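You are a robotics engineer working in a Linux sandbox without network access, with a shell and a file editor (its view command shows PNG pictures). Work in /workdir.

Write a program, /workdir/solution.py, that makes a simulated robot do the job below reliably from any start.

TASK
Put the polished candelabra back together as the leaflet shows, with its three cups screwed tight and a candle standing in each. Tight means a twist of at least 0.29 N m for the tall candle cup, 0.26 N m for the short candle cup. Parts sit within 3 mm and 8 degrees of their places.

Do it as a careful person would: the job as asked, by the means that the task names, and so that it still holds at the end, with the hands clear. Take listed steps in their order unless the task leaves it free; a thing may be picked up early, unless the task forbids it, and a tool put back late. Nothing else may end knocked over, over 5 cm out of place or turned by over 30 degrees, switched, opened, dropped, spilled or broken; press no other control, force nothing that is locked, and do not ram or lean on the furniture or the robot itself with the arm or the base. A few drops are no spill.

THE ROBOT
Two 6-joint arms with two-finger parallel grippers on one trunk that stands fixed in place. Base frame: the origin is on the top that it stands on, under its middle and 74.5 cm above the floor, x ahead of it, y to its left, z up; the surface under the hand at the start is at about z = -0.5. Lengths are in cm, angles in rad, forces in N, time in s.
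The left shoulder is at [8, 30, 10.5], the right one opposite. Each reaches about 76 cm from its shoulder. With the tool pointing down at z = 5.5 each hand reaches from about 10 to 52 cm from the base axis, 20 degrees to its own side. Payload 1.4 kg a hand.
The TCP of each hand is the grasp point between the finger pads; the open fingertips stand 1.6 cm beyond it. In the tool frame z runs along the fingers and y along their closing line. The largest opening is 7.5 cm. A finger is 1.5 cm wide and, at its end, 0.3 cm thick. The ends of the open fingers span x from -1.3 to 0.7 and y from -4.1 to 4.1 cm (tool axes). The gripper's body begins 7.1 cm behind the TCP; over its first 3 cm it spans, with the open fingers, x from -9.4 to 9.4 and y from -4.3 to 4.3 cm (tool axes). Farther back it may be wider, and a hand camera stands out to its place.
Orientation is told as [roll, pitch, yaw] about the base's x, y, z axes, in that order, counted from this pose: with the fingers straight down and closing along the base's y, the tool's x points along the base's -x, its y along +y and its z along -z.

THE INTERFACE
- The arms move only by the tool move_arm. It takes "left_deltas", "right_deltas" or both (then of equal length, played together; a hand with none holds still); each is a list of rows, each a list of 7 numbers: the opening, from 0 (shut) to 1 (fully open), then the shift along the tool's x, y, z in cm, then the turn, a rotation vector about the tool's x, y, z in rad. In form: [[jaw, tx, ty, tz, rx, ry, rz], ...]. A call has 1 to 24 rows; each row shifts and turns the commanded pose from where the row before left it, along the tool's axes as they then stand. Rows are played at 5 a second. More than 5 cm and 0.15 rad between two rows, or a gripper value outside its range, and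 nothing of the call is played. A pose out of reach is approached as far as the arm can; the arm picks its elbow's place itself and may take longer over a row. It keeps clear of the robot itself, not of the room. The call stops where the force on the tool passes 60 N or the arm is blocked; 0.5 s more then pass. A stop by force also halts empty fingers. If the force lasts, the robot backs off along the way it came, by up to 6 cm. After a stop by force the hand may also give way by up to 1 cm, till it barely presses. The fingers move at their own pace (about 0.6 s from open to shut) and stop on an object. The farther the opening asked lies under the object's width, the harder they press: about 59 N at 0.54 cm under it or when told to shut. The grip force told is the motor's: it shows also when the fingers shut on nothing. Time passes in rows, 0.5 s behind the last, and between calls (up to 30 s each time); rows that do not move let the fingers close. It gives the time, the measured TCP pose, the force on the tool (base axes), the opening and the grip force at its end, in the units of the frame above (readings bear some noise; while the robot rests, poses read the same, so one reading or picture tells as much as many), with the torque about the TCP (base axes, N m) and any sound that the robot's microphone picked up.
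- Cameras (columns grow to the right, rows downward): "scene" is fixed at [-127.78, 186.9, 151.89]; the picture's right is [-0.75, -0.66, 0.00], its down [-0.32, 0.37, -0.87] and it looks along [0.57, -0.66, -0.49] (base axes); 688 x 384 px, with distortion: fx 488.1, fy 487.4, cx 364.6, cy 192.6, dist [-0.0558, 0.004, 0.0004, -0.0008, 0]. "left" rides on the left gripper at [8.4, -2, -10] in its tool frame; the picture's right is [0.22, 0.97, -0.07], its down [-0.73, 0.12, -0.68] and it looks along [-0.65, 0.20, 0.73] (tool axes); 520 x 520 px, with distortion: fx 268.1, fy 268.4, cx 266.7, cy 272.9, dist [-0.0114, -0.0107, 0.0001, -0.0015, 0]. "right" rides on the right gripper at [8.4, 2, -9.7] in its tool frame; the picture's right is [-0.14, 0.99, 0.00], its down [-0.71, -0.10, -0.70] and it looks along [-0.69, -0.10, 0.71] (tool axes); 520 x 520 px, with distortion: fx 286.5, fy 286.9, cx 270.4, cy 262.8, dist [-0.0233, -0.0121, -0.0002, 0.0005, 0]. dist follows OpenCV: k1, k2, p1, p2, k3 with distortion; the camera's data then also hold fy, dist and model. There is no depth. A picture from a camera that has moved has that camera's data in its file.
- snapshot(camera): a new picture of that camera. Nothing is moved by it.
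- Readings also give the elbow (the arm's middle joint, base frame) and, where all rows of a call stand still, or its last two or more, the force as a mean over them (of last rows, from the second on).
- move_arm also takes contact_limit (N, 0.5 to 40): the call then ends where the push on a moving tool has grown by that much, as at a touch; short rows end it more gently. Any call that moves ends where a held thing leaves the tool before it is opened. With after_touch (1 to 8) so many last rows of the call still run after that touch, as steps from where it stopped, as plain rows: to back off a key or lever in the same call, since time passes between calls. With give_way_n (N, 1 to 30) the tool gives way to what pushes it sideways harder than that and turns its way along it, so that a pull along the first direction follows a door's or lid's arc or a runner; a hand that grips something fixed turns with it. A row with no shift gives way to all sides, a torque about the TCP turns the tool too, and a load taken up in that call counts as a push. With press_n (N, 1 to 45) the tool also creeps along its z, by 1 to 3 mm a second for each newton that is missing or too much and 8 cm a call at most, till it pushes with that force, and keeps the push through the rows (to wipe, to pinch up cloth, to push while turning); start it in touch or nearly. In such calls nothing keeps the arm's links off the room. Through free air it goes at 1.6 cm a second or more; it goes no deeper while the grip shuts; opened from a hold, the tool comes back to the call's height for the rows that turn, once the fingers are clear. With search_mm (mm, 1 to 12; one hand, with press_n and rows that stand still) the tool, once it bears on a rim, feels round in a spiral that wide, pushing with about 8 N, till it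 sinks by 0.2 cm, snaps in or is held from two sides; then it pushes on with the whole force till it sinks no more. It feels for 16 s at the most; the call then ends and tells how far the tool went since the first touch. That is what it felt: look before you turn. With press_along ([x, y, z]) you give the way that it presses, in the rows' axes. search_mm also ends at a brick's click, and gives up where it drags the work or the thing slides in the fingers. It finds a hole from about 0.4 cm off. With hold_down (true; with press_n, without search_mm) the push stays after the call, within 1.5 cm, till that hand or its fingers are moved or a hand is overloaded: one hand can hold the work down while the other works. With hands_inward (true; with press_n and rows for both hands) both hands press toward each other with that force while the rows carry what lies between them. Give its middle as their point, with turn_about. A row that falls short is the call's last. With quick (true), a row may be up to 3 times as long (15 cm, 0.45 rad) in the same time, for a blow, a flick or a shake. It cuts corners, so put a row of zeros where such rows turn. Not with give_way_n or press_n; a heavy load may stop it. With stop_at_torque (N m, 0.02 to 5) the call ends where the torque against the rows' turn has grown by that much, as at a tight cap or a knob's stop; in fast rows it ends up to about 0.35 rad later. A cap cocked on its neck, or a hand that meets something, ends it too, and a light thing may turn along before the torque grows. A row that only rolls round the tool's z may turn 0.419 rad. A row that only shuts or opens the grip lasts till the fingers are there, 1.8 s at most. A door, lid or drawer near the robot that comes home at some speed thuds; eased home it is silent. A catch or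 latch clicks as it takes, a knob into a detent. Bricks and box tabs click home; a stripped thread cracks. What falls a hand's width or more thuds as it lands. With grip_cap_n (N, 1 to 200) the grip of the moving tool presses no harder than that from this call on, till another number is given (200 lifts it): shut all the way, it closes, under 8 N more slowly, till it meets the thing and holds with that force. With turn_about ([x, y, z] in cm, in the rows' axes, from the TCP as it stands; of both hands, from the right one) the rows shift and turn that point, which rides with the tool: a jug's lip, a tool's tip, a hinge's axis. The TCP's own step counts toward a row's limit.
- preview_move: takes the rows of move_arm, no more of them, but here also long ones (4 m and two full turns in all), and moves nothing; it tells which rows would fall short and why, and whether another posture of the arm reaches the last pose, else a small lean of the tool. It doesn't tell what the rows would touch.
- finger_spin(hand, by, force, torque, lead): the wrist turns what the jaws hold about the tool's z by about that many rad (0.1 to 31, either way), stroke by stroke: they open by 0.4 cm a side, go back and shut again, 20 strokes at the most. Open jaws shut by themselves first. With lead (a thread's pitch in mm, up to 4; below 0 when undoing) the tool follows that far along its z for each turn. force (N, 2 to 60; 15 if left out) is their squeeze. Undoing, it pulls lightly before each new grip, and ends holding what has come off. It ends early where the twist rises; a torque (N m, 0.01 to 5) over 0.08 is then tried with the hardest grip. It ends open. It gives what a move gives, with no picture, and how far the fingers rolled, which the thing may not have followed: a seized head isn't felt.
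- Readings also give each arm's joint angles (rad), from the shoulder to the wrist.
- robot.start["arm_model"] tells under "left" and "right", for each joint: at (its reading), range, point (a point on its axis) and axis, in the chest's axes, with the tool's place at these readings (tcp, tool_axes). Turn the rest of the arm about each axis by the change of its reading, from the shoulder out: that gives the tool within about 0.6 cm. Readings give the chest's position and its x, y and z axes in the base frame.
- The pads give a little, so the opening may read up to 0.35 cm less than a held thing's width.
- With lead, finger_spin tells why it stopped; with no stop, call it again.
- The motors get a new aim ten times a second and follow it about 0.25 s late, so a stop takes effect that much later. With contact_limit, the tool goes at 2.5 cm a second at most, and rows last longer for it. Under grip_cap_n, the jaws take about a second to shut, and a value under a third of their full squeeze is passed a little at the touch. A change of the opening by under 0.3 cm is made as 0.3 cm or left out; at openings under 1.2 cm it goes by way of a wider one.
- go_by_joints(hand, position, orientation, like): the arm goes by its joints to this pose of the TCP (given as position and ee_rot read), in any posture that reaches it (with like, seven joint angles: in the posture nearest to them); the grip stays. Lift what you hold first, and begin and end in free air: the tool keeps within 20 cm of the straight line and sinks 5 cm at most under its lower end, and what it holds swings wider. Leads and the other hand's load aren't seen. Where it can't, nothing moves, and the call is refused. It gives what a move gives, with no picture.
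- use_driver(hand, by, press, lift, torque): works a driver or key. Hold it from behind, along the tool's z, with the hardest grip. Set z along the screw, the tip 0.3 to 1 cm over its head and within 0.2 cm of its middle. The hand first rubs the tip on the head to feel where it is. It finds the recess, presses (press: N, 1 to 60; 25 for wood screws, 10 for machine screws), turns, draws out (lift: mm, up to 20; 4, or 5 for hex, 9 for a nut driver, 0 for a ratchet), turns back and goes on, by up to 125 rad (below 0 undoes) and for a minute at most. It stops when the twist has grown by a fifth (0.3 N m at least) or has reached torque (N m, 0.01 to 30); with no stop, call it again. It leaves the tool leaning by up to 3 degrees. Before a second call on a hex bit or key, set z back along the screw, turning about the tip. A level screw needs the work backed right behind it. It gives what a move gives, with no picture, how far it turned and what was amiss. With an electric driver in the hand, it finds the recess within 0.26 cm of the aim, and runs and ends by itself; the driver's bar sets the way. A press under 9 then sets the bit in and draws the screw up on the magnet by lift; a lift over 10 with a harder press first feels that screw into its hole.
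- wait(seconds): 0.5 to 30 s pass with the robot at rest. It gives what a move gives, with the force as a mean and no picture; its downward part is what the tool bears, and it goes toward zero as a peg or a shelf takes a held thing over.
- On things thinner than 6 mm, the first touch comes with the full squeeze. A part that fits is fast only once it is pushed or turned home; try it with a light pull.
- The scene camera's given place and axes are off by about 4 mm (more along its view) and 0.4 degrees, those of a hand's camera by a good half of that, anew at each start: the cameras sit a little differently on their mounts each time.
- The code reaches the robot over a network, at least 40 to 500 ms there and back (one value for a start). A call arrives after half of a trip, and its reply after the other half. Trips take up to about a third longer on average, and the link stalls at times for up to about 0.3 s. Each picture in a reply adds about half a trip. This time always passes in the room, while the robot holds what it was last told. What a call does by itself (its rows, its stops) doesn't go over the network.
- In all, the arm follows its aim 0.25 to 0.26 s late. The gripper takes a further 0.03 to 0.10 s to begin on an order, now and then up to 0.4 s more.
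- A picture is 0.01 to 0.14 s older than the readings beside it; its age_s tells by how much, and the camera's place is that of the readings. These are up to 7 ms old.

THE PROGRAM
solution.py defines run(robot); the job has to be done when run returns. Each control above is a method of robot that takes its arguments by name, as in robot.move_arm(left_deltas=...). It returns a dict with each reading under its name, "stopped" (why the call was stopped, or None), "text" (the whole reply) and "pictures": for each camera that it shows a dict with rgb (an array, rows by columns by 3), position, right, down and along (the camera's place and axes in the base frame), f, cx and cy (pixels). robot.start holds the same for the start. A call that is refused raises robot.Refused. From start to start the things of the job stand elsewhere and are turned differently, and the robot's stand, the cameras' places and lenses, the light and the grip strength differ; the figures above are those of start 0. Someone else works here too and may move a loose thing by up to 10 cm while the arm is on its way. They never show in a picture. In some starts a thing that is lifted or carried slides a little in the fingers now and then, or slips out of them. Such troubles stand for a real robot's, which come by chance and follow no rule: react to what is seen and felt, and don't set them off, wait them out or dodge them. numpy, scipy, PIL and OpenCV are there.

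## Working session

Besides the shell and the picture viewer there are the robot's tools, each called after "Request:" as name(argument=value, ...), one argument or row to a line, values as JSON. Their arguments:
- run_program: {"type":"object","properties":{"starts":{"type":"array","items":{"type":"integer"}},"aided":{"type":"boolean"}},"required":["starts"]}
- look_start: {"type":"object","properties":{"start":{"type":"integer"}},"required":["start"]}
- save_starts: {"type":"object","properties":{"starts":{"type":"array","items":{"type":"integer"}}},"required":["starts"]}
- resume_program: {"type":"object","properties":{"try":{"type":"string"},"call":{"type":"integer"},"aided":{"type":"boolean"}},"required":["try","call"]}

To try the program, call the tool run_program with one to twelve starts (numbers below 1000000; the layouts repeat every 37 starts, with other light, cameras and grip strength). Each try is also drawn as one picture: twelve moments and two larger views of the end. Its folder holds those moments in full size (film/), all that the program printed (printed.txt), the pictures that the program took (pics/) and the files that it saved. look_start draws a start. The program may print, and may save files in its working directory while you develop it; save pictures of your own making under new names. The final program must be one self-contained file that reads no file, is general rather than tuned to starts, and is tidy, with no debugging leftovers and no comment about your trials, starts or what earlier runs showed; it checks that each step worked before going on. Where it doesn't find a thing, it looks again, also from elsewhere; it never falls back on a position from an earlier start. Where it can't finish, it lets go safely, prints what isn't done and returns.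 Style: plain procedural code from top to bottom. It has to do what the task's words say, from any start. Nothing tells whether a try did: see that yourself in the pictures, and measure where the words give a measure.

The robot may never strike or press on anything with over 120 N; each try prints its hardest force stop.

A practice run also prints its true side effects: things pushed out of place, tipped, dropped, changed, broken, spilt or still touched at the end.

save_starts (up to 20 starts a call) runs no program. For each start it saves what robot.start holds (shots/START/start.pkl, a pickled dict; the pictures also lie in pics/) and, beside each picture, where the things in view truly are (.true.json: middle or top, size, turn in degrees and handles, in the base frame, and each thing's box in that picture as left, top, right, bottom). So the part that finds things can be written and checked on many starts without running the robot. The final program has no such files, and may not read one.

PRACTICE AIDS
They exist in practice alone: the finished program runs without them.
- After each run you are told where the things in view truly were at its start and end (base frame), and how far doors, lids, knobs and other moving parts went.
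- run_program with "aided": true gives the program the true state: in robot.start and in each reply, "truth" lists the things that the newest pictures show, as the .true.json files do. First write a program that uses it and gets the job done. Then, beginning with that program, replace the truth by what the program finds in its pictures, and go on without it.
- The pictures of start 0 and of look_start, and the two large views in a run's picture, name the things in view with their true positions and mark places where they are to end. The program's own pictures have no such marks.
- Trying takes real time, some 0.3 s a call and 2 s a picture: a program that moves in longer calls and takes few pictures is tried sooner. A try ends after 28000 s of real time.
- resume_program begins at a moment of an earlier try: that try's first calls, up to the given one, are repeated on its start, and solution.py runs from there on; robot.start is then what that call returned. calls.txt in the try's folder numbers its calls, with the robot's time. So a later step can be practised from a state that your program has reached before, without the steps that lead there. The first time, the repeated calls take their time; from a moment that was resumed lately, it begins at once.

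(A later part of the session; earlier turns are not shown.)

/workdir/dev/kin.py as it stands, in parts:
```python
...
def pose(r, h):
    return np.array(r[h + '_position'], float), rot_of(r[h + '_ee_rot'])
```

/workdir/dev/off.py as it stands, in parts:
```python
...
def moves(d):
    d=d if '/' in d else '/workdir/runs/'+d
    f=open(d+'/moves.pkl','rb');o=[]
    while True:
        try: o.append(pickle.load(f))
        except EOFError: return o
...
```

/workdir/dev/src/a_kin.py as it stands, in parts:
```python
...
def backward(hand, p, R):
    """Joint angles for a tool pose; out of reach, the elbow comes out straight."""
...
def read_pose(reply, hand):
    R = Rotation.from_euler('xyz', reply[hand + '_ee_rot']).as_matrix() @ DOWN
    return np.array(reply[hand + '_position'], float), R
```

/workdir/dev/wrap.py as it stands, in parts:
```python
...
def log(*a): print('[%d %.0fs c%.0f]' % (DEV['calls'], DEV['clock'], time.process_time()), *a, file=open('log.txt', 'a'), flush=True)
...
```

View /workdir/runs/019_start2/film.png

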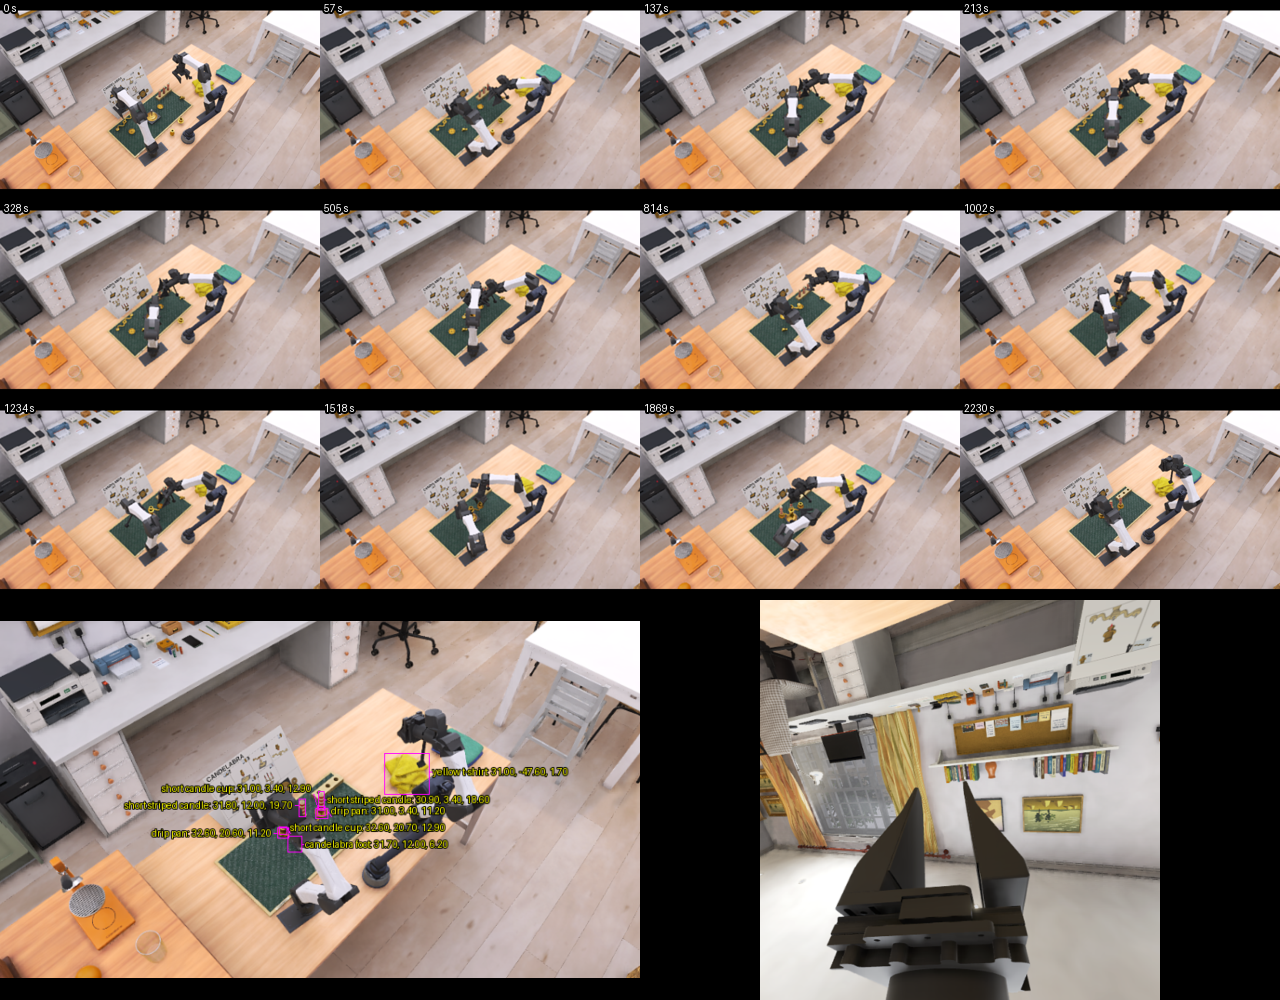

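```bash
cd /workdir/runs; awk -F'[[ ]' '$2>=39 && $2<=135' 019_start2/log.txt | cut -c1-150 | sed 's/ c[0-9]*\]/]/'
```

```text
[41 104s] pick look stem 16 0.94 [ 0.08  0.03 -0.01] [-0.1  0.1  1.4]
[45 108s] pick look stem 17 0.91 [ 0.   -0.14 -0.04] [-0.4  0.2  3.5]
[47 110s] at grip [ 0.05 -0.02 -0.  ] lag [ 0.13  0.12 -0.16] F [ 0.2 -0.4  0.6] T [ 0.02 -0.02 -0.01] w 5.20 g 0
[48 112s] shut [ 0.02  0.03 -0.05] lag [ 0.11  0.17 -0.21] F [ 0.3 -1.5 -0.8] T [ 0.02 -0.02  0.  ] w 3.64 g 50
[50 114s] held 18 0.91 [-0.02 -0.12 -0.  ] [-2.5  0.9 -2.8]
[53 123s] watch d 23.1 along 0.03 up 0.24
[55 123s]    foot [-0.02  0.08  0.06] [ 0.  -0.  -0.9] 0.63 yaw -0.4
[55 123s]    near [-0.12  0.01 -0.02] view shift [-0.    0.   -0.03]
[55 123s]    near [-0.12  0.01 -0.02] view shift [ 0.01 -0.    0.05]
[55 123s] held 19 0.77 [-0.35  0.06  0.06] [ 0.4  3.1 -2.1]
[62 128s]    foot [-0.08 -0.08  0.1 ] [-0.  -0.  -0.4] 0.65 yaw -0.8
[62 128s]    near [-0.06  0.04  0.13] view shift [ 0.   -0.   -0.01]
[62 128s]    near [-0.06  0.04  0.13] view shift [ 0.   -0.   -0.01]
[62 128s] held 21 0.73 [ 0.06 -0.01 -0.02] [-0.1 -1.6 -2.3]
[62 128s] line up [-0.11 -0.05  0.28] 1.8
[69 134s]    foot [-0.01  0.1   0.04] [-0. -0.  0.] 0.66 yaw -0.8
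[69 134s]    near [-0.04  0.02  0.12] view shift [0.   0.   0.01]
[69 134s]    near [-0.04  0.02  0.12] view shift [ 0.   -0.   -0.04]
[69 134s] held 23 0.70 [ 0.04 -0.01  0.01] [-0.2 -0.8 -2.5]
[69 134s] line up [-0.    0.    0.06] 0.7
[75 140s]   down 8.87 [-0.14 -0.03  0.03]  [-0.1 -0.7 -1.4] T [-0.01  0.03  0.  ] w 3.64 g 50
[76 141s]   down 8.67 [-0.08 -0.01  0.01]  [-0.1  0.1 -2.1] T [-0.01  0.03 -0.02] w 3.64 g 50
[77 142s]   down 8.47 [ 0.    0.03 -0.24]  [ 1.3 -1.2 -1.2] T [0.05 0.01 0.02] w 3.64 g 50
[78 143s]   down 8.27 [-0.08  0.02 -0.12]  [ 1.7 -0.5 -0.7] T [0.04 0.01 0.01] w 3.64 g 50
[79 144s]   down 8.07 [ 0.02  0.07 -0.05]  [ 0.9 -0.7 -0.9] T [ 0.02 -0.01 -0.03] w 3.64 g 50
[80 145s]   down 7.87 [-0.03  0.03  0.03]  [ 0.6 -0.7 -1.9] T [ 0.01 -0.01  0.04] w 3.64 g 50
[81 145s]   down 7.67 [0.01 0.08 0.09]  [ 0.8 -0.1 -1.7] T [0.01 0.   0.  ] w 3.64 g 50
[82 146s]   down 7.47 [-0.02 -0.01 -0.08]  [ 0.7 -0.9 -1. ] T [ 0.02 -0.01 -0.01] w 3.64 g 50
[83 147s]   down 7.27 [0.06 0.04 0.04]  [ 0.7 -1.2 -1.1] T [ 0.01  0.05 -0.02] w 3.64 g 50
[84 148s]   down 7.07 [ 0.04 -0.03  0.11]  [-0.1  0.1 -1.7] T [-0.01  0.01  0.04] w 3.64 g 50
[85 149s]   down 6.87 [-0.01  0.04  0.02]  [ 0.8 -1.  -2.3] T [0.01 0.01 0.04] w 3.64 g 50
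[86 150s]   down 6.67 [-0.08 -0.11 -0.05]  [ 0.5 -1.  -1.7] T [-0.01 -0.01 -0.04] w 3.64 g 50
[87 151s]   down 6.47 [ 0.03 -0.01  0.05]  [ 0.6 -0.1 -1.2] T [ 0.02  0.03 -0.03] w 3.64 g 50
[88 152s]   down 6.27 [0.14 0.   0.08]  [-0.1 -1.  -2.4] T [-0.04 -0.01  0.  ] w 3.64 g 49
[89 153s]   down 5.57 [ 0.1  -0.05  0.15]  [-0.4 -0.4 -1.3] T [0.02 0.02 0.01] w 3.64 g 50
[90 154s]   down 4.87 [ 0.05 -0.12  0.18]  [ 1.5 -1.  -2.4] T [ 0.    0.02 -0.02] w 3.64 g 50
[91 154s]   down 4.17 [ 0.01 -0.19  0.2 ]  [ 0.6  0.4 -1.8] T [ 0.03 -0.01 -0.01] w 3.64 g 51
[92 155s]   down 3.47 [ 0.02 -0.15  0.19]  [ 1.4  0.  -1.1] T [ 0.02 -0.01 -0.01] w 3.64 g 50
[93 156s]   down 2.77 [ 0.01 -0.15  0.29]  [ 0.7 -0.1 -1.1] T [ 0.   -0.02 -0.01] w 3.64 g 50
[95 156s]    foot [ 0.01 -0.11 -0.08] [ 0.  -0.   0.7] 0.65 yaw -0.1
[95 156s]    near [0. 0. 0.] view shift [0. 0. 0.]
[95 156s]    near [0. 0. 0.] view shift [0. 0. 0.]
[95 156s] held 25 0.77 [-0.14  0.04  0.  ] [1.2 4.8 4.6]
[95 156s] LOWERED stem height 3.26 peck [0. 0. 0.]
[103 165s]    foot [-0.04  0.    0.03] [ 0.  -0.  -0.7] 0.66 yaw -0.8
[103 165s]    near [-0.03 -0.    0.11] view shift [0.   0.   0.03]
[103 165s]    near [-0.03 -0.    0.11] view shift [-0.   -0.   -0.02]
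[103 165s] held 27 0.75 [ 0.01 -0.01  0.02] [-0.2  0.   1.5]
[103 165s] line up [-0.14  0.03  0.13] 0.3
[110 170s]    foot [0.01 0.06 0.04] [-0.  -0.  -0.1] 0.65 yaw -0.9
[110 170s]    near [-0.03  0.02  0.09] view shift [0.   0.   0.03]
[110 170s]    near [-0.03  0.02  0.09] view shift [-0.    0.   -0.02]
[110 170s] held 29 0.71 [-0.03  0.01 -0.01] [ 0.1  0.6 -5.9]
[110 170s] line up [ 0.08 -0.    0.12] 0.7
[116 176s]   down 8.84 [ 0.02 -0.02  0.04]  [ 0.  -0.2 -0.7] T [ 0.03 -0.01  0.02] w 3.64 g 50
[117 177s]   down 8.64 [-0.01 -0.01  0.07]  [-0.2  0.  -1. ] T [0.   0.03 0.  ] w 3.64 g 50
[118 178s]   down 8.44 [-0.01  0.02 -0.02]  [-0.2 -1.1 -1.5] T [0.01 0.04 0.  ] w 3.64 g 49
[119 179s]   down 8.24 [ 0.   -0.07 -0.1 ]  [-0.5 -0.5 -1.6] T [0.   0.02 0.03] w 3.64 g 50
[120 180s]   down 8.04 [ 0.07  0.03 -0.05]  [-0.1  0.9 -0.6] T [ 0.05 -0.01  0.03] w 3.64 g 50
[121 181s]   down 7.84 [0.03 0.05 0.05]  [ 0.4 -1.4 -1.3] T [-0.01 -0.02  0.01] w 3.64 g 50
[122 182s]   down 7.64 [0.01 0.01 0.11]  [-0.5  0.5 -1.4] T [0.   0.02 0.03] w 3.64 g 50
[123 183s]   down 7.44 [-0.05 -0.04  0.11]  [ 1.7 -0.2 -1.5] T [-0.02  0.03 -0.02] w 3.64 g 49
[124 184s]   down 7.24 [-0.    0.03 -0.  ]  [ 0.4 -1.1 -1. ] T [0.03 0.02 0.02] w 3.64 g 50
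[125 184s]   down 7.04 [ 0.02 -0.05  0.12]  [-0.4  0.1 -2.3] T [0.01 0.05 0.03] w 3.64 g 49
[126 185s]   down 6.84 [ 0.01 -0.04  0.11]  [ 0.3  0.9 -2.7] T [ 0.    0.   -0.02] w 3.64 g 50
[127 186s]   down 6.64 [ 0.06 -0.08  0.18]  [-0.7  0.2 -2.1] T [0.03 0.05 0.01] w 3.64 g 50
[128 187s]   down 6.44 [ 0.05 -0.04  0.2 ]  [-0.2 -1.2 -1.2] T [ 0.    0.01 -0.01] w 3.64 g 50
[129 188s]   down 6.24 [ 0.07 -0.09  0.21]  [-0.3  1.4 -0.1] T [ 0.08  0.04 -0.04] w 3.64 g 50
[130 189s]   down 5.54 [ 0.11 -0.04  0.23]  [ 0.1  0.2 -1.2] T [-0.02 -0.01  0.  ] w 3.64 g 50
[132 189s]    foot [ 0.02 -0.02 -0.04] [ 0.  -0.   0.2] 0.69 yaw -0.7
[132 189s]    near [0. 0. 0.] view shift [0. 0. 0.]
[132 189s]    near [0. 0. 0.] view shift [0. 0. 0.]
[132 189s] held 31 0.74 [ 0.01 -0.01 -0.  ] [-0.4 -1.3  6.9]
[132 189s] LOWERED stem height 5.90 peck [0. 0. 0.]
```

```bash
cd /workdir/runs; cat > /tmp/e.py <<'E'
import re,sys
import numpy as np
for s in sys.argv[1:]:
    cur=[]
    for l in open(s+'/log.txt'):
        if ' down ' in l and 'set down' not in l:
            v=[float(x) for x in re.findall(r'-?\d+\.\d*',l.split('down')[1])]; cur.append(v)
        elif 'LOWERED' in l and cur:
            c=np.array(cur); print(s[-2:],l.split('LOWERED')[1].split('peck')[0],'n',len(c),'Fz0 %.1f sd %.1f'%(np.median(c[:3,6]),c[:-2,6].std() if len(c)>3 else 0),'| last',' '.join('%.1f:%.2f/%.1f'%(r[0],r[3],r[6]) for r in c[-4:]),'maxlat %.2f'%np.hypot(c[:,1],c[:,2]).max()); cur=[]
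E
python3 /tmp/e.py 019_start2 019_start8 019_start9
```

```text
t2  stem height 3.26  n 19 Fz0 -1.4 sd 0.5 | last 4.9:0.18/-2.4 4.2:0.20/-1.8 3.5:0.19/-1.1 2.8:0.29/-1.1 maxlat 0.19
t2  stem height 5.90  n 15 Fz0 -1.0 sd 0.6 | last 6.6:0.18/-2.1 6.4:0.20/-1.2 6.2:0.21/-0.1 5.5:0.23/-1.2 maxlat 0.12
t2  stem height 3.22  n 19 Fz0 -1.4 sd 0.5 | last 4.8:0.16/-1.3 4.1:0.16/-1.2 3.4:0.14/-1.1 2.7:0.27/-2.2 maxlat 0.10
t2  stem height 1.04  n 22 Fz0 -1.7 sd 0.4 | last 2.7:0.16/-2.2 2.0:0.19/-1.1 1.3:0.20/-0.9 0.6:0.26/-0.8 maxlat 0.19
t2  stem height 5.23  n 16 Fz0 -1.3 sd 0.7 | last 6.5:-0.01/-0.7 6.3:0.11/-2.3 5.6:0.18/-2.1 4.9:0.26/-1.5 maxlat 0.22
t2  stem height -0.20  n 27 Fz0 -2.2 sd 0.6 | last 0.1:0.01/-0.9 -0.1:-0.01/-1.3 -0.3:0.07/-1.0 -0.5:0.14/1.2 maxlat 0.17
t2  arm height 0.06  n 16 Fz0 -2.5 sd 0.4 | last 0.4:-0.01/-2.7 0.2:0.04/-2.7 0.0:0.10/-2.2 -0.2:0.24/3.6 maxlat 0.13
t2  tall cup height 0.06  n 11 Fz0 -0.7 sd 0.5 | last 0.3:0.08/0.0 0.1:-0.06/-0.8 -0.1:0.12/3.5 -0.3:0.28/6.8 maxlat 0.16
t2  left pan height -0.14  n 13 Fz0 -0.1 sd 0.5 | last 0.1:-0.04/-0.1 -0.1:0.07/0.2 -0.3:0.14/4.9 -0.5:0.29/9.4 maxlat 0.18
t2  right pan height 0.07  n 12 Fz0 0.0 sd 0.4 | last 0.2:0.06/0.4 0.1:-0.02/0.0 -0.1:0.10/2.4 -0.3:0.24/4.1 maxlat 0.15
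t2  left cup height 0.07  n 11 Fz0 0.4 sd 1.1 | last 0.2:0.09/-0.4 0.1:-0.00/2.9 -0.1:0.14/8.2 -0.3:0.31/8.7 maxlat 0.16
t2  right cup height 0.89  n 5 Fz0 -0.3 sd 0.5 | last 1.3:-0.01/-0.3 1.1:0.07/-1.3 0.9:0.08/-0.3 0.7:0.22/1.5 maxlat 0.24
t2  right cup height 0.99  n 5 Fz0 -0.2 sd 0.6 | last 1.4:0.06/-0.7 1.2:0.07/0.8 1.0:0.19/1.2 0.8:0.36/1.7 maxlat 0.30
t2  right cup height 1.21  n 3 Fz0 -0.3 sd 0.0 | last 1.6:0.16/-0.2 1.4:0.21/-0.3 1.1:0.28/-1.4 maxlat 0.14
t2  right cup height 0.89  n 7 Fz0 -0.3 sd 0.6 | last 1.0:-0.11/-0.6 0.8:0.06/-0.4 0.6:0.20/1.9 0.4:0.38/1.2 maxlat 0.24
t2  right cup height 0.92  n 7 Fz0 -0.6 sd 0.6 | last 1.2:0.01/0.5 1.0:0.01/0.1 0.8:0.08/0.7 0.6:0.25/0.9 maxlat 0.14
t2  right cup height 0.97  n 6 Fz0 -0.8 sd 0.6 | last 1.2:0.06/-1.0 1.0:0.07/0.5 0.8:0.17/-1.0 0.6:0.34/0.9 maxlat 0.14
t2  right cup height 0.21  n 9 Fz0 -0.3 sd 0.6 | last 0.6:0.03/-0.2 0.4:-0.12/-1.6 0.2:0.07/0.0 -0.0:0.23/1.7 maxlat 0.11
t2  left candle height -0.24  n 15 Fz0 0.2 sd 0.4 | last 0.1:0.01/0.3 -0.1:-0.02/0.9 -0.3:0.04/0.7 -0.5:0.18/6.8 maxlat 0.13
t2  middle candle height 2.01  n 4 Fz0 0.0 sd 0.3 | last 2.4:0.09/0.3 2.2:-0.10/-0.3 2.0:0.07/0.0 1.8:0.26/2.2 maxlat 0.12
t2  middle candle height 2.01  n 4 Fz0 -0.1 sd 0.3 | last 2.3:0.12/-0.8 2.1:0.16/-0.1 1.9:0.10/4.6 1.7:0.28/4.7 maxlat 0.10
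t2  middle candle height 2.22  n 1 Fz0 0.6 sd 0.0 | last 1.9:0.28/0.6 maxlat 0.05
t2  middle candle height 2.00  n 4 Fz0 0.5 sd 0.1 | last 2.3:0.18/0.2 2.1:0.11/0.5 1.9:0.16/3.3 1.7:0.35/2.4 maxlat 0.19
t2  middle candle height 2.00  n 4 Fz0 1.2 sd 0.8 | last 2.3:0.08/-0.3 2.1:-0.05/1.2 1.9:0.12/1.8 1.7:0.29/2.9 maxlat 0.20
t2  middle candle height 1.99  n 4 Fz0 1.9 sd 0.6 | last 2.3:-0.16/2.0 2.1:-0.00/0.8 1.9:0.17/1.9 1.7:0.34/1.1 maxlat 0.22
t2  middle candle height 2.04  n 4 Fz0 -0.1 sd 0.2 | last 2.3:-0.21/-0.1 2.1:-0.02/-0.6 1.9:0.18/2.7 1.7:0.34/3.5 maxlat 0.21
t2  middle candle height 2.06  n 5 Fz0 0.7 sd 1.1 | last 2.3:-0.16/1.5 2.1:0.04/0.7 1.9:0.22/1.4 1.7:0.41/3.2 maxlat 0.23
t2  middle candle height 2.00  n 4 Fz0 0.4 sd 0.8 | last 2.3:0.14/-1.1 2.1:0.12/0.4 1.9:0.15/1.9 1.7:0.31/3.2 maxlat 0.18
t2  middle candle height 2.00  n 4 Fz0 2.9 sd 1.8 | last 2.3:-0.10/-0.6 2.1:-0.03/2.9 1.9:0.12/3.1 1.7:0.33/2.5 maxlat 0.14
t2  middle candle height -0.28  n 14 Fz0 0.6 sd 0.6 | last 0.2:-0.03/0.7 0.0:0.07/-0.6 -0.2:0.11/-1.8 -0.4:0.27/3.0 maxlat 0.14Traceback (most recent call last):
  File "/tmp/e.py", line 9, in <module>
    c=np.array(cur); print(s[-2:],l.split('LOWERED')[1].split('peck')[0],'n',len(c),'Fz0 %.1f sd %.1f'%(np.median(c[:3,6]),c[:-2,6].std() if len(c)>3 else 0),'| last',' '.join('%.1f:%.2f/%.1f'%(r[0],r[3],r[6]) for r in c[-4:]),'maxlat %.2f'%np.hypot(c[:,1],c[:,2]).max()); cur=[]
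ValueError: setting an array element with a sequence. The requested array has an inhomogeneous shape after 1 dimensions. The detected shape was (19,) + inhomogeneous part.
```

```bash
cd /workdir/runs; cat > /workdir/dev/lg <<'E'
#!/bin/sh
awk -F'[[ ]' -v a=$2 -v b=$3 '$2+0>=a && $2+0<=b' /workdir/runs/$1/log.txt | grep -Ev "${4:-xxxx}" | sed 's/ [0-9]*s c[0-9]*\]//; s/^\[//; s/  */ /g; s/\[ /[/g; s/ \]/]/g; s/; the commanded pose.*//; s/\b0\.\([0-9]\)/.\1/g' | cut -c1-${5:-190}
E
chmod +x /workdir/dev/lg; /workdir/dev/lg 019_start2 417 563 'found|candle'
```

```text
418 stroke 1.39 of 1.40 [-.17 .1 .12] F [-.3 .4 1.2] T [.01 .28 0.] w 2.96 g 50 | helper [.31 -.2 .22] F [-.4 1.3 -1.4] T [0. -.01 0.]
421 SAVE before screwing tall cup
422 screw plan left .5000000000000031 2.0055138297456288 2.443460952792061 2.76575388136694 1.1000000000000036
424 foot [-.12 -.08 -.05] [-0. 0. .3] .61 yaw -.1
424 arm [-.03 .04 .04] [-.3 -.1 .1] .55 yaw 1.7
428 foot [.08 .1 -.02] [-0. 0. -.2] .57 yaw -.3
428 arm [-.04 -0. .07] [-.1 -0. -.1] .71 yaw 1.4
430 helper lag [.04 -.13 -.1] F [1.7 -.6 1.1] T [.03 .03 .02] w 2.84 g 50 TRUE tall cup [32.6, 11.2, 13.6] y-107.0 t0 arm [32.6, 11.3, 10.7] y99.0 t1 foot [32.6, 11.2, 6.2] y-82.0 t0
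433 cup [.04 -.13 -.2] [-0. 0. -0.] TRUE tall cup [32.6, 11.2, 13.6] y-107.0 t0 arm [32.6, 11.3, 10.7] y99.0 t1 foot [32.6, 11.2, 6.2] y-82.0 t0
436 SAID stopped in row 15 (left hand): the torque grew by the amount asked
436 stroke 1.64 of 2.44 [0. 0. 0.] F [-.5 -.8 1.] T [.05 -.26 0.] w 2.96 g 50 | helper [.04 -.12 -.09] F [-.8 -.9 .8] T [.03 .05 -.02]
437 tighten 1.73 1.72 felt .00 [-.05 .04 .08] F [-1.3 .3 1.] T [-.03 .22 .03] | helper [.04 -.12 -.09] F [-1.5 -.7 .6] T [0. .05 .04]
438 tighten 1.87 1.85 felt .02 [-.01 .06 .08] F [0. 1. .5] T [.04 .24 .05] | helper [.04 -.12 -.09] F [-.4 -.2 .9] T [.03 .03 .03]
439 tighten 2.01 1.99 felt .02 [-.01 .04 .09] F [-1.8 2. -1.1] T [-.01 -.05 .05] | helper [.04 -.12 -.09] F [-.7 -1.6 .5] T [-.01 .03 .05]
440 tighten 2.14 2.13 felt .00 [.02 .1 .07] F [-.8 .1 .2] T [-.02 -.02 .03] | helper [.04 -.12 -.09] F [-.7 -1. 1.7] T [.04 .06 .03]
441 tighten 2.28 2.27 felt -.01 [.02 .09 .07] F [-1.1 -.5 .5] T [-.02 .05 .02] | helper [.04 -.12 -.09] F [-1. -.5 .5] T [-.04 .03 0.]
442 tighten 2.42 2.42 felt .01 [.01 .06 .07] F [-1.3 .2 .7] T [.01 -.04 .04] | helper [.04 -.12 -.09] F [-.5 .1 .1] T [-.04 .02 .07]
443 tighten 2.56 2.55 felt -.02 [0. .06 .09] F [-2.3 .3 .5] T [-.1 -.16 .01] | helper [.04 -.12 -.09] F [-.6 -.6 1.2] T [-.05 .06 .04]
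449 stroke 2.43 of 2.44 [.04 .08 .11] F [-.6 0. .8] T [.03 .02 .05] w 2.94 g 50 | helper [.04 -.12 -.08] F [-.5 .2 .9] T [.02 .03 0.]
455 stroke 2.43 of 2.44 [-0. 0. .08] F [-2.1 1.3 1.7] T [-.1 -.16 .05] w 2.96 g 50 | helper [.04 -.11 -.07] F [-.5 .2 .6] T [.01 .03 .03]
461 stroke 2.43 of 2.44 [.06 .02 .13] F [-2.4 1. .2] T [-.15 -.22 .05] w 2.96 g 50 | helper [.04 -.11 -.07] F [.3 -.1 .4] T [-.02 .04 -.02]
466 cup [-.04 -.02 -.15] [-0. 0. -0.] TRUE tall cup [32.6, 11.3, 13.4] y40.0 t0 arm [32.6, 11.3, 10.7] y99.0 t1 foot [32.6, 11.3, 6.2] y-82.0 t0
472 stroke 2.44 of 2.44 [.33 .13 .18] F [-.1 .8 2.5] T [-.04 -.06 .03] w 2.96 g 50 | helper [.04 -.1 -.06] F [.1 .5 1.] T [-.01 .05 .02]
480 stroke 2.44 of 2.44 [.27 .13 .03] F [-1. -.1 1.9] T [0. .03 .05] w 2.98 g 50 | helper [.03 -.08 .01] F [-.8 -1.7 3.2] T [-.07 .04 -.01]
487 SAID stopped in row 18 (left hand): the held thing left the tool
487 stroke 2.16 of 2.44 [0. 0. 0.] F [-.7 .2 0.] T [0. -.01 0.] w .00 g 34 | helper [.06 -.07 .04] F [-1.2 -.7 1.1] T [-.03 -.13 -.08]
488 tighten 2.26 2.27 felt -.02 [.42 -1.75 .79] F [.8 -7.2 6.2] T [.04 .05 .03] | helper [.07 -.07 .04] F [-.7 .9 -1.7] T [.06 -.07 -.07]
489 tighten 2.40 2.40 felt .03 [.32 -1.77 .81] F [-1.6 -5.9 6.6] T [.04 -.03 .08] | helper [.07 -.07 .04] F [1. 2.1 -2.2] T [.01 .03 -.11]
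490 tighten 2.53 2.53 felt .02 [.23 -1.76 .78] F [-1.8 -5.9 7.4] T [.03 -.02 .07] | helper [.07 -.07 .04] F [.6 1.7 -1.9] T [.01 .03 -.11]
491 tighten 2.66 2.67 felt -.02 [.13 -1.73 .82] F [-2.2 -5. 5.7] T [.02 0. .03] | helper [.07 -.07 .04] F [.1 2.2 -1.5] T [-.02 -.15 -.11]
495 TROUBLE tall cup the left arm is held back
535 foot [.18 -.07 -.01] [0. -0. .4] .66 yaw .2
535 arm [-.08 .01 -.03] [-.1 0. -1.2] .78 yaw .7
535 SAVE before screwing tall cup
536 screw plan left .8000000000000034 1.6320456164066024 2.0943951023931953 3.3604864274575914 .9000000000000035
538 foot [-.16 .03 -0.] [0. 0. -.1] .65 yaw .1
538 arm [.04 .01 .02] [-.1 -0. .6] .80 yaw 1.2
541 foot [-.01 -.07 -.01] [0. 0. -.3] .68 yaw -.2
541 arm [0. .01 -.03] [0. -0. .4] .76 yaw 1.3
546 helper lag [.16 -.01 .03] F [.5 -1. .3] T [.04 -.12 0.] w 2.86 g 50 TRUE tall cup [32.6, 11.3, 13.3] y71.0 t0 arm [32.6, 11.3, 10.6] y99.0 t0 foot [32.6, 11.3, 6.2] y-82.0 t0
549 cup [-.05 0. -.49] [0. 0. 0.] TRUE tall cup [32.6, 11.3, 13.3] y71.0 t0 arm [32.6, 11.3, 10.6] y99.0 t0 foot [32.6, 11.3, 6.2] y-82.0 t0
554 SAID stopped in row 7 (left hand): the torque grew by the amount asked
554 stroke .52 of 2.09 [0. 0. 0.] F [-.3 2.3 .5] T [-.23 .06 -.1] w 2.96 g 46 | helper [.06 -.01 .01] F [.5 1.9 -.6] T [.05 -.1 -.09]
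555 tighten .61 .56 felt .75 [.08 .3 -.21] F [-.8 -.6 -.8] T [-.03 .01 .78] | helper [.06 -.01 .01] F [-.7 .1 0.] T [.05 -.1 -.28]
555 SAVE tight tall cup
563 foot [.07 .11 -0.] [0. -0. -0.] .60 yaw -.3
563 arm [.05 .05 0.] [.2 .1 -1.6] .60 yaw -.4
563 SEATED tall cup .73 [-.09 .05 -.11] [.3 1.3 0.] TRUE tall cup [32.5, 11.4, 13.3] y56.0 t0 arm [32.5, 11.4, 10.6] y98.0 t0 foot [32.5, 11.4, 6.2] y-83.0 t0
```

```bash
cd /workdir/runs; /workdir/dev/lg 019_start2 749 915 'found|candle'
```

```text
750 stroke 1.29 of 1.30 [-.34 -.08 .18] F [-2.2 5.1 6.8] T [-.18 -.05 0.] w 3.03 g 50 | helper [.34 -.34 -.17] F [.3 .4 -.2] T [.04 -.02 0.]
753 SAVE before screwing left cup
754 screw plan left .30000000000000293 2.2460168636906426 2.443460952792061 -2.8154379670927643 1.000000000000003
756 foot [.06 .01 0.] [0. -0. -1.4] .75 yaw -.7
756 arm [.01 .01 .01] [-.1 -0. 1.4] .54 yaw -.3
762 foot [.03 -.05 -.02] [0. 0. -.3] .63 yaw -1.0
762 arm [-.01 -0. -.04] [.1 0. .1] .31 yaw -.4
768 helper lag [.09 .09 .04] F [.2 .2 1.] T [-.05 -.01 0.] w 4.96 g 49 TRUE left cup [31.4, 20.0, 13.2] y-1.0 t0 arm [32.5, 11.4, 10.6] y98.0 t0 foot [32.5, 11.3, 6.2] y-83.0 t0
771 cup [-.05 .01 -.12] [-0. -0. -0.] TRUE left cup [31.4, 20.0, 13.2] y-1.0 t0 arm [32.5, 11.4, 10.6] y98.0 t0 foot [32.5, 11.3, 6.2] y-83.0 t0
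778 stroke 2.43 of 2.44 [-.06 -.07 -.04] F [2. 0. 2.5] T [-.02 .52 .02] w 2.98 g 50 | helper [.09 .09 .04] F [1.1 -.3 .9] T [0. -.03 0.]
784 SAID stopped in row 18 (left hand): the torque grew by the amount asked
784 stroke 1.99 of 2.44 [0. 0. 0.] F [1.4 .3 2.1] T [.15 .04 -.02] w 2.91 g 50 | helper [.09 .13 .04] F [-1.2 -2. -1.] T [-.03 .05 .01]
785 tighten 2.08 2.07 felt -.03 [.12 -.04 .09] F [-1.8 1. 3.2] T [.03 -.06 0.] | helper [.09 .13 .05] F [-1.4 .5 .4] T [-.01 .01 .01]
786 tighten 2.22 2.21 felt -.01 [.12 -.05 .09] F [-1.4 .2 .9] T [-.12 -.11 .02] | helper [.09 .14 .05] F [-.6 -.6 -.2] T [.02 .01 .04]
787 tighten 2.36 2.34 felt -.01 [.09 -.08 .09] F [2.6 .5 4.1] T [0. .49 .02] | helper [.09 .13 .05] F [-.5 -1.3 -.2] T [.01 -.01 0.]
788 tighten 2.50 2.49 felt -.01 [.09 -.1 .06] F [-1. -.4 1.7] T [-.09 -.12 .02] | helper [.09 .14 .05] F [-1.1 .2 -.5] T [.04 -.03 0.]
789 tighten 2.64 2.62 felt -.03 [.08 -.07 .03] F [0. 0. 6.6] T [.15 .41 0.] | helper [.09 .14 .05] F [-.3 -.1 -.3] T [.01 -.01 .03]
796 stroke 2.42 of 2.44 [.12 -.18 .06] F [-1.2 -.7 1.3] T [.02 .12 0.] w 2.91 g 50 | helper [.1 .14 .05] F [-.2 .2 .4] T [.05 -.02 .02]
802 stroke 2.43 of 2.44 [.04 .01 .1] F [-.1 .1 5.9] T [-.04 .4 .03] w 2.91 g 50 | helper [.1 .14 .05] F [-.6 -.7 -.3] T [0. -.02 .02]
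807 cup [.01 .01 -.14] [-0. -0. 0.] TRUE left cup [31.4, 20.0, 13.0] y160.0 t0 arm [32.5, 11.4, 10.6] y98.0 t0 foot [32.5, 11.4, 6.2] y-83.0 t0
810 stroke 2.43 of 2.44 [.09 -.07 .08] F [-.2 -.8 5.5] T [.17 .29 .06] w 2.91 g 50 | helper [.1 .14 .04] F [-.9 .2 -.9] T [0. -.01 .01]
817 stroke 2.44 of 2.44 [.08 0. .04] F [-.1 -1.2 .9] T [.07 .14 .01] w 2.98 g 50 | helper [.11 .14 .04] F [-2. -.6 -.7] T [.02 .01 -.01]
824 stroke 2.43 of 2.44 [.07 -.03 .02] F [1.4 -1. -.6] T [.05 .35 .01] w 2.99 g 50 | helper [.11 .14 .04] F [-.9 -.4 0.] T [.01 .02 .01]
831 stroke 2.40 of 2.44 [.48 -.28 -.03] F [.8 -1.4 -.1] T [-.04 .04 .34] w 2.99 g 50 | helper [-.32 -0. .03] F [-2.3 .9 -.1] T [.01 0. -.01]
836 cup [.46 .04 -.04] [-0. 0. 0.] TRUE left cup [31.9, 20.1, 12.9] y3.0 t0 arm [32.5, 11.5, 10.6] y94.0 t0 foot [32.4, 11.4, 6.2] y-87.0 t0
840 SAID stopped in row 14 (left hand): the held thing left the tool
840 stroke 1.60 of 2.44 [0. 0. 0.] F [.1 -.8 -.6] T [-.03 -.01 .01] w .00 g 38 | helper [-.09 .21 .12] F [-.3 -.5 -.4] T [.01 -.01 .04]
841 tighten 1.69 1.69 felt .02 [1.39 -.93 .37] F [2.1 -4.6 .9] T [.01 -.02 .04] | helper [-.09 .21 .12] F [-.1 -.3 .7] T [-.04 -.03 .03]
842 tighten 1.82 1.83 felt -.01 [1.33 -.99 .41] F [1.8 -4.1 -1.1] T [.02 -.03 .01] | helper [-.09 .22 .12] F [.3 .4 .2] T [.02 .02 -.01]
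843 tighten 1.96 1.97 felt .00 [1.28 -1.1 .4] F [1.4 -4.5 1.7] T [.04 -.01 .02] | helper [-.08 .22 .12] F [.3 1.4 .6] T [.01 .02 -.01]
844 tighten 2.10 2.11 felt .00 [1.17 -1.17 .42] F [1.6 -4.9 1.8] T [.05 .03 .02] | helper [-.08 .22 .12] F [-.9 .8 .5] T [0. 0. -.01]
845 tighten 2.24 2.25 felt .00 [1.09 -1.24 .42] F [.7 -4.6 1.9] T [.02 0. .02] | helper [-.08 .22 .12] F [-.8 1.4 .2] T [.01 0. .01]
846 tighten 2.38 2.40 felt .06 [.97 -1.3 .42] F [.9 -5.5 5.1] T [.06 .03 .08] | helper [-.08 .22 .12] F [-.6 .8 .2] T [-.02 .03 -.03]
847 tighten 2.51 2.52 felt -.01 [.9 -1.34 .4] F [.4 -6. 2.5] T [.02 -.02 .01] | helper [-.08 .22 .13] F [.5 1.3 -.1] T [-.02 .02 -.02]
848 tighten 2.65 2.66 felt .00 [.78 -1.35 .37] F [.1 -5. 4.9] T [.03 -.03 .02] | helper [-.08 .23 .14] F [.4 .5 .1] T [-.01 0. 0.]
852 TROUBLE left cup the left arm is held back
888 foot [-.16 .59 0.] [0. -0. 2.5] .59 yaw 1.4
888 arm [-.04 .01 .06] [-.1 -0. -1.] .77 yaw 1.0
888 SAVE before screwing left cup
889 screw plan left .8000000000000034 2.1153278905430515 2.2689280275926285 2.9879925165404133 1.2000000000000042
891 foot [-.24 -.05 -.01] [-0. 0. .3] .65 yaw 1.7
891 arm [.01 -0. -.01] [-0. -0. .6] .51 yaw 1.9
896 foot [.11 .02 .02] [0. 0. -1.3] .69 yaw .4
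896 arm [-.02 -0. .03] [-0. -0. 1.4] .42 yaw 1.9
899 helper lag [-.03 .18 0.] F [.8 -.4 0.] T [-.01 .01 .01] w 5.00 g 50 TRUE left cup [30.8, 20.5, 12.9] y9.0 t0 arm [32.3, 11.9, 10.6] y100.0 t0 foot [32.2, 11.9, 6.2] y-81.0 t0
903 cup [.09 -.08 -.49] [-0. -0. 0.] TRUE left cup [30.8, 20.5, 12.9] y9.0 t0 arm [32.3, 11.9, 10.6] y100.0 t0 foot [32.2, 11.9, 6.2] y-81.0 t0
907 stroke 2.21 of 2.27 [.76 1.5 .13] F [.5 14.7 16.2] T [-.4 .09 .75] w 2.91 g 47 | helper [-1.96 .28 -.01] F [-5.1 -.3 1.6] T [-.01 .01 .04]
907 SAVE tight left cup
915 foot [-.2 -.13 .02] [0. 0. -2.6] .38 yaw -2.2
915 arm [-.01 -.01 -.01] [0. -0. 2.8] .08 yaw 2.1
915 SEATED left cup .13 [.05 0. -.33] [.1 2.3 0.] TRUE left cup [32.5, 20.9, 12.9] y-50.0 t0 arm [31.9, 12.3, 10.6] y86.0 t0 foot [31.8, 12.2, 6.2] y-95.0 t0
915 TROUBLE left cup the short cup does not sit right
```

```bash
cd /workdir/runs; ls -l --time-style=full-iso 019_start2/state_38.pkl 019_start2/log.txt 019_start8/log.txt | cut -c30-; /workdir/dev/lg 019_start9 274 296 'found|candle' | head -20; tail -12 019_start9/log.txt | cut -c1-150; cat > /tmp/e.py <<'E'
exec(open('/workdir/dev/off.py').read())
def show(r,a,b):
  for n,name,kw,aim,rep in moves(r):
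    if a<=n<=b:
        h='left' if 'left_deltas' in kw else 'right'
        print(n,h,len(kw[h+'_deltas']),'aim',backward(h,*aim[h]),'got',backward(h,*read_pose(rep,h)),rep[h+'_joint angles'])
show('019_start9',286,303); show('019_start8',557,563); show('019_start8',648,657)
E
python3 /tmp/e.py
```

```text
82 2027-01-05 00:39:17.154079349 +0000 019_start2/log.txt
79 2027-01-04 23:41:58.615937076 +0000 019_start2/state_38.pkl
05 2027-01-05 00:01:12.372069316 +0000 019_start8/log.txt
275 stroke 1.30 of 1.30 [-.19 .15 .15] F [-3. 1.8 2.3] T [-.06 -.01 .04] w 2.84 g 55 | helper [.14 -.04 .12] F [-.2 .4 .4] T [-.02 0. 0.]
278 SAVE before screwing tall cup
279 screw plan right .6000000000000032 3.6479724142092462 2.2689280275926285 .9390893936321445 1.2000000000000042
281 foot [.05 .06 -0.] [0. -0. .3] .70 yaw .3
281 arm [-.06 -.05 0.] [.1 -0. .8] .61 yaw .6
284 foot [-.06 -.16 .03] [-0. 0. -.1] .58 yaw .1
284 arm [-.01 .04 .08] [0. 0. .4] .72 yaw .9
286 helper lag [0. .13 0.] F [.5 .1 .2] T [0. -.03 -.03] w 2.65 g 55 TRUE tall cup [36.1, 2.3, 12.3] y83.0 t0 arm [36.1, 2.3, 9.6] y-96.0 t0 foot [36.1, 2.3, 5.4] y-96.0 t0
288 SAID None right hand out of reach, approached as far as the arm can: row 9 (row 9: joint 4 at its end (1 is at the shoulder); short by .5 cm and .052 rad)
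289 SAID None right hand out of reach, approached as far as the arm can: row 12 (row 12: joint 6 at its end (1 is at the shoulder); short by 1.0 cm and .122 rad)
290 SAID None right hand out of reach, approached as far as the arm can: row 1 (row 1: joint 6 at its end (1 is at the shoulder); short by 1.6 cm and .14 rad)
292 cup [.06 -.08 -.22] [-0. -0. 0.] TRUE tall cup [36.1, 2.3, 12.3] y83.0 t0 arm [36.1, 2.3, 9.6] y-96.0 t0 foot [36.1, 2.3, 5.4] y-96.0 t0
293 SAID None right hand out of reach, approached as far as the arm can: row 2 (row 2: joint 4 at its end (1 is at the shoulder); short by 1.8 cm and .07 rad)
294 SAID None right hand out of reach, approached as far as the arm can: row 1 (row 1: joint 4 at its end (1 is at the shoulder); short by .6 cm and .07 rad)
295 SAID None right hand out of reach, approached as far as the arm can: row 6 (row 6: joint 4 at its end (1 is at the shoulder); short by .9 cm and .035 rad)
296 SAID None right hand out of reach, approached as far as the arm can: row 1 (row 1: joint 4 at its end (1 is at the shoulder); short by .6 cm and .035 rad)
296 TROUBLE tall cup the right arm is held back
    ~~~~~~~~~^^^^^^^
  File "solution.py", line 1657, in make_safe
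    park(robot, hand)
    ~~~~^^^^^^^^^^^^^
  File "solution.py", line 1006, in park
    travel(robot, hand, mirrored(hand, PARK))
    ~~~~~~^^^^^^^^^^^^^^^^^^^^^^^^^^^^^^^^^^^
  File "solution.py", line 958, in travel
    raise Trouble('no free way for the %s arm' % hand)
<run_path>.Trouble: no free way for the right arm

[325 422s c41] END ['stem', 'arm']
286 left 1 aim [-0.49 -0.36  2.69 -0.41  0.23  0.12] got [-0.48 -0.37  2.69 -0.41  0.24  0.12] [0.478, -0.367, 0.0, 2.688, -0.412, 1.326, -0.124]
287 right 8 aim [-2.99 -0.38  1.29  3.72  0.22  2.81] got [-3.   -0.38  1.29  3.72  0.21  2.81] [0.112, -0.698, 0.0, 1.232, 1.129, 1.33, -0.332]
288 right 20 aim [-1.68 -0.04  1.14  2.92 -0.08  1.4 ] got [-2.45 -0.24  1.24  3.38  0.11  2.21] [0.689, -0.77, 0.0, 1.147, 1.529, 1.464, -0.932]
289 right 20 aim [-0.37  0.31  1.    2.12 -0.37 -0.01] got [-1.77 -0.34  1.96  2.76 -0.15  1.18] [1.375, -1.37, 0.0, 1.85, 1.429, 1.717, -1.958]
290 right 19 aim [ 0.67  0.58  0.88  1.48 -0.61 -1.14] got [-1.76 -0.34  1.96  2.76 -0.15  1.18] [1.379, -1.374, 0.0, 1.854, 1.429, 1.723, -1.958]
293 right 20 aim [-0.66  0.05  1.49  2.19 -0.37  0.18] got [-1.59 -0.23  1.79  2.84 -0.33  1.34] [1.55, -1.304, 0.0, 1.663, 1.525, 1.902, -1.801]
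294 right 19 aim [-1.6  -0.48  2.01  2.74 -0.31  1.41] got [-1.6  -0.23  1.76  2.86 -0.34  1.4 ] [1.539, -1.278, 0.0, 1.641, 1.527, 1.913, -1.737]
295 right 19 aim [ 0.63 -0.53  1.95  1.09 -0.48 -1.66] got [-1.33 -0.38  1.81  2.8  -0.58  1.74] [1.812, -1.197, 0.0, 1.716, 1.536, 2.154, -1.405]
296 right 19 aim [ 0.67  0.54  1.06  1.34 -0.61 -1.15] got [-1.31 -0.39  1.81  2.8  -0.6   1.77] [1.834, -1.187, 0.0, 1.717, 1.534, 2.171, -1.375]
297 left 1 aim [-0.49 -0.36  2.69 -0.42  0.23  0.12] got [-0.48 -0.37  2.69 -0.41  0.23  0.12] [0.483, -0.367, 0.0, 2.688, -0.412, 1.335, -0.12]
298 left 1 aim [-0.49 -0.36  2.69 -0.42  0.23  0.12] got [-0.48 -0.36  2.69 -0.41  0.24  0.12] [0.48, -0.363, 0.0, 2.686, -0.414, 1.332, -0.122]
299 left 5 aim [-0.48 -0.46  2.53 -0.15  0.24  0.12] got [-0.48 -0.46  2.54 -0.17  0.24  0.12] [0.476, -0.464, 0.0, 2.536, -0.168, 1.33, -0.122]
300 left 11 aim [ 0.1 -0.7  1.5  1.1  0.   0. ] got [ 0.09 -0.71  1.51  1.09 -0.    0.  ] [-0.096, -0.709, 0.0, 1.51, 1.096, 1.573, -0.002]
301 right 15 aim [-0.31 -0.2   1.39  1.4  -0.45  0.2 ] got [-1.33 -0.36  1.79  2.82 -0.59  1.78] [1.817, -1.194, 0.0, 1.691, 1.532, 2.164, -1.361]
302 right 14 aim [-1.04 -0.74  1.63  1.44 -0.34  1.18] got [-1.34 -0.32  1.74  2.88 -0.56  1.84] [1.806, -1.182, 0.0, 1.635, 1.531, 2.131, -1.3]
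303 right 17 aim [-0.1 -0.7  1.5  1.1 -0.  -0. ] got [-1.35 -0.32  1.76  2.86 -0.56  1.78] [1.791, -1.194, 0.0, 1.653, 1.529, 2.128, -1.365]
557 right 4 aim [-0.1 -0.7  1.5  1.1 -0.  -0. ] got [-0.19 -0.69  1.5   1.1  -0.09 -0.04] [-0.185, -0.689, 0.0, 1.501, 1.098, 1.48, -0.04]
558 left 20 aim [-0.48 -0.55  2.46  1.28  0.4   1.64] got [-0.49 -0.57  2.44  1.27  0.39  1.58] [0.487, -0.571, 0.0, 2.436, 1.274, 1.183, -1.574]
560 left 1 aim [-0.48 -0.56  2.43  1.3   0.41  1.63] got [-0.5  -0.57  2.42  1.29  0.39  1.56] [0.496, -0.571, 0.0, 2.416, 1.29, 1.178, -1.562]
561 left 7 aim [-0.49 -0.5   2.64  1.04  0.41  1.62] got [-0.49 -0.53  2.62  1.05  0.4   1.56] [0.487, -0.527, 0.0, 2.616, 1.054, 1.171, -1.56]
562 left 1 aim [-0.48 -0.48  2.65  1.03  0.42  1.67] got [-0.49 -0.52  2.62  1.06  0.4   1.6 ] [0.492, -0.518, 0.0, 2.625, 1.058, 1.173, -1.592]
563 left 1 aim [-0.48 -0.47  2.66  1.02  0.43  1.67] got [-0.49 -0.51  2.63  1.06  0.4   1.6 ] [0.489, -0.511, 0.0, 2.625, 1.058, 1.169, -1.599]
648 right 4 aim [-0.1 -0.7  1.5  1.1 -0.  -0. ] got [-0.19 -0.7   1.51  1.09 -0.09 -0.03] [-0.19, -0.696, 0.0, 1.508, 1.093, 1.477, -0.035]
649 left 7 aim [-0.55 -0.56  1.32  1.33 -0.94 -0.64] got [-0.79 -0.6   1.29  1.49 -1.05 -0.59] [0.789, -0.595, 0.0, 1.288, 1.497, 2.621, 0.59]
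650 left 16 aim [-0.25 -0.54  2.48  1.24  0.07 -1.29] got [-0.16 -0.76  2.34  1.42 -0.24 -0.8 ] [0.155, -0.764, 0.0, 2.339, 1.417, 1.815, 0.798]
652 left 11 aim [-0.21 -0.5   2.3   1.42  0.12 -1.2 ] got [-0.17 -0.8   2.14  1.53 -0.34 -0.56] [0.173, -0.796, 0.0, 2.14, 1.529, 1.916, 0.56]
653 left 24 aim [-0.21 -0.41  2.64  0.99  0.12 -1.2 ] got [ 0.14 -0.94  2.3   1.2  -0.28  0.02] [-0.136, -0.944, 0.0, 2.302, 1.199, 1.854, -0.019]
654 left 13 aim [ 0.01 -0.83  2.07  1.35 -0.35 -0.09] got [ 1.11 -0.97  1.86  1.4   0.82  1.29] [-1.119, -0.965, 0.0, 1.854, 1.407, 0.745, -1.299]
655 right 6 aim [-0.17 -0.51  1.14  1.27 -0.08 -0.03] got [-0.24 -0.5   1.14  1.26 -0.15 -0.05] [-0.236, -0.501, 0.0, 1.143, 1.26, 1.422, -0.051]
656 left 9 aim [ 0.1 -0.7  1.5  1.1  0.   0. ] got [ 1.15 -0.93  1.8   1.49  0.89  1.36] [-1.15, -0.935, 0.0, 1.799, 1.491, 0.681, -1.358]
657 right 4 aim [-0.1 -0.7  1.5  1.1 -0.  -0. ] got [-0.19 -0.69  1.5   1.1  -0.1  -0.04] [-0.185, -0.688, 0.0, 1.496, 1.103, 1.473, -0.037]
```

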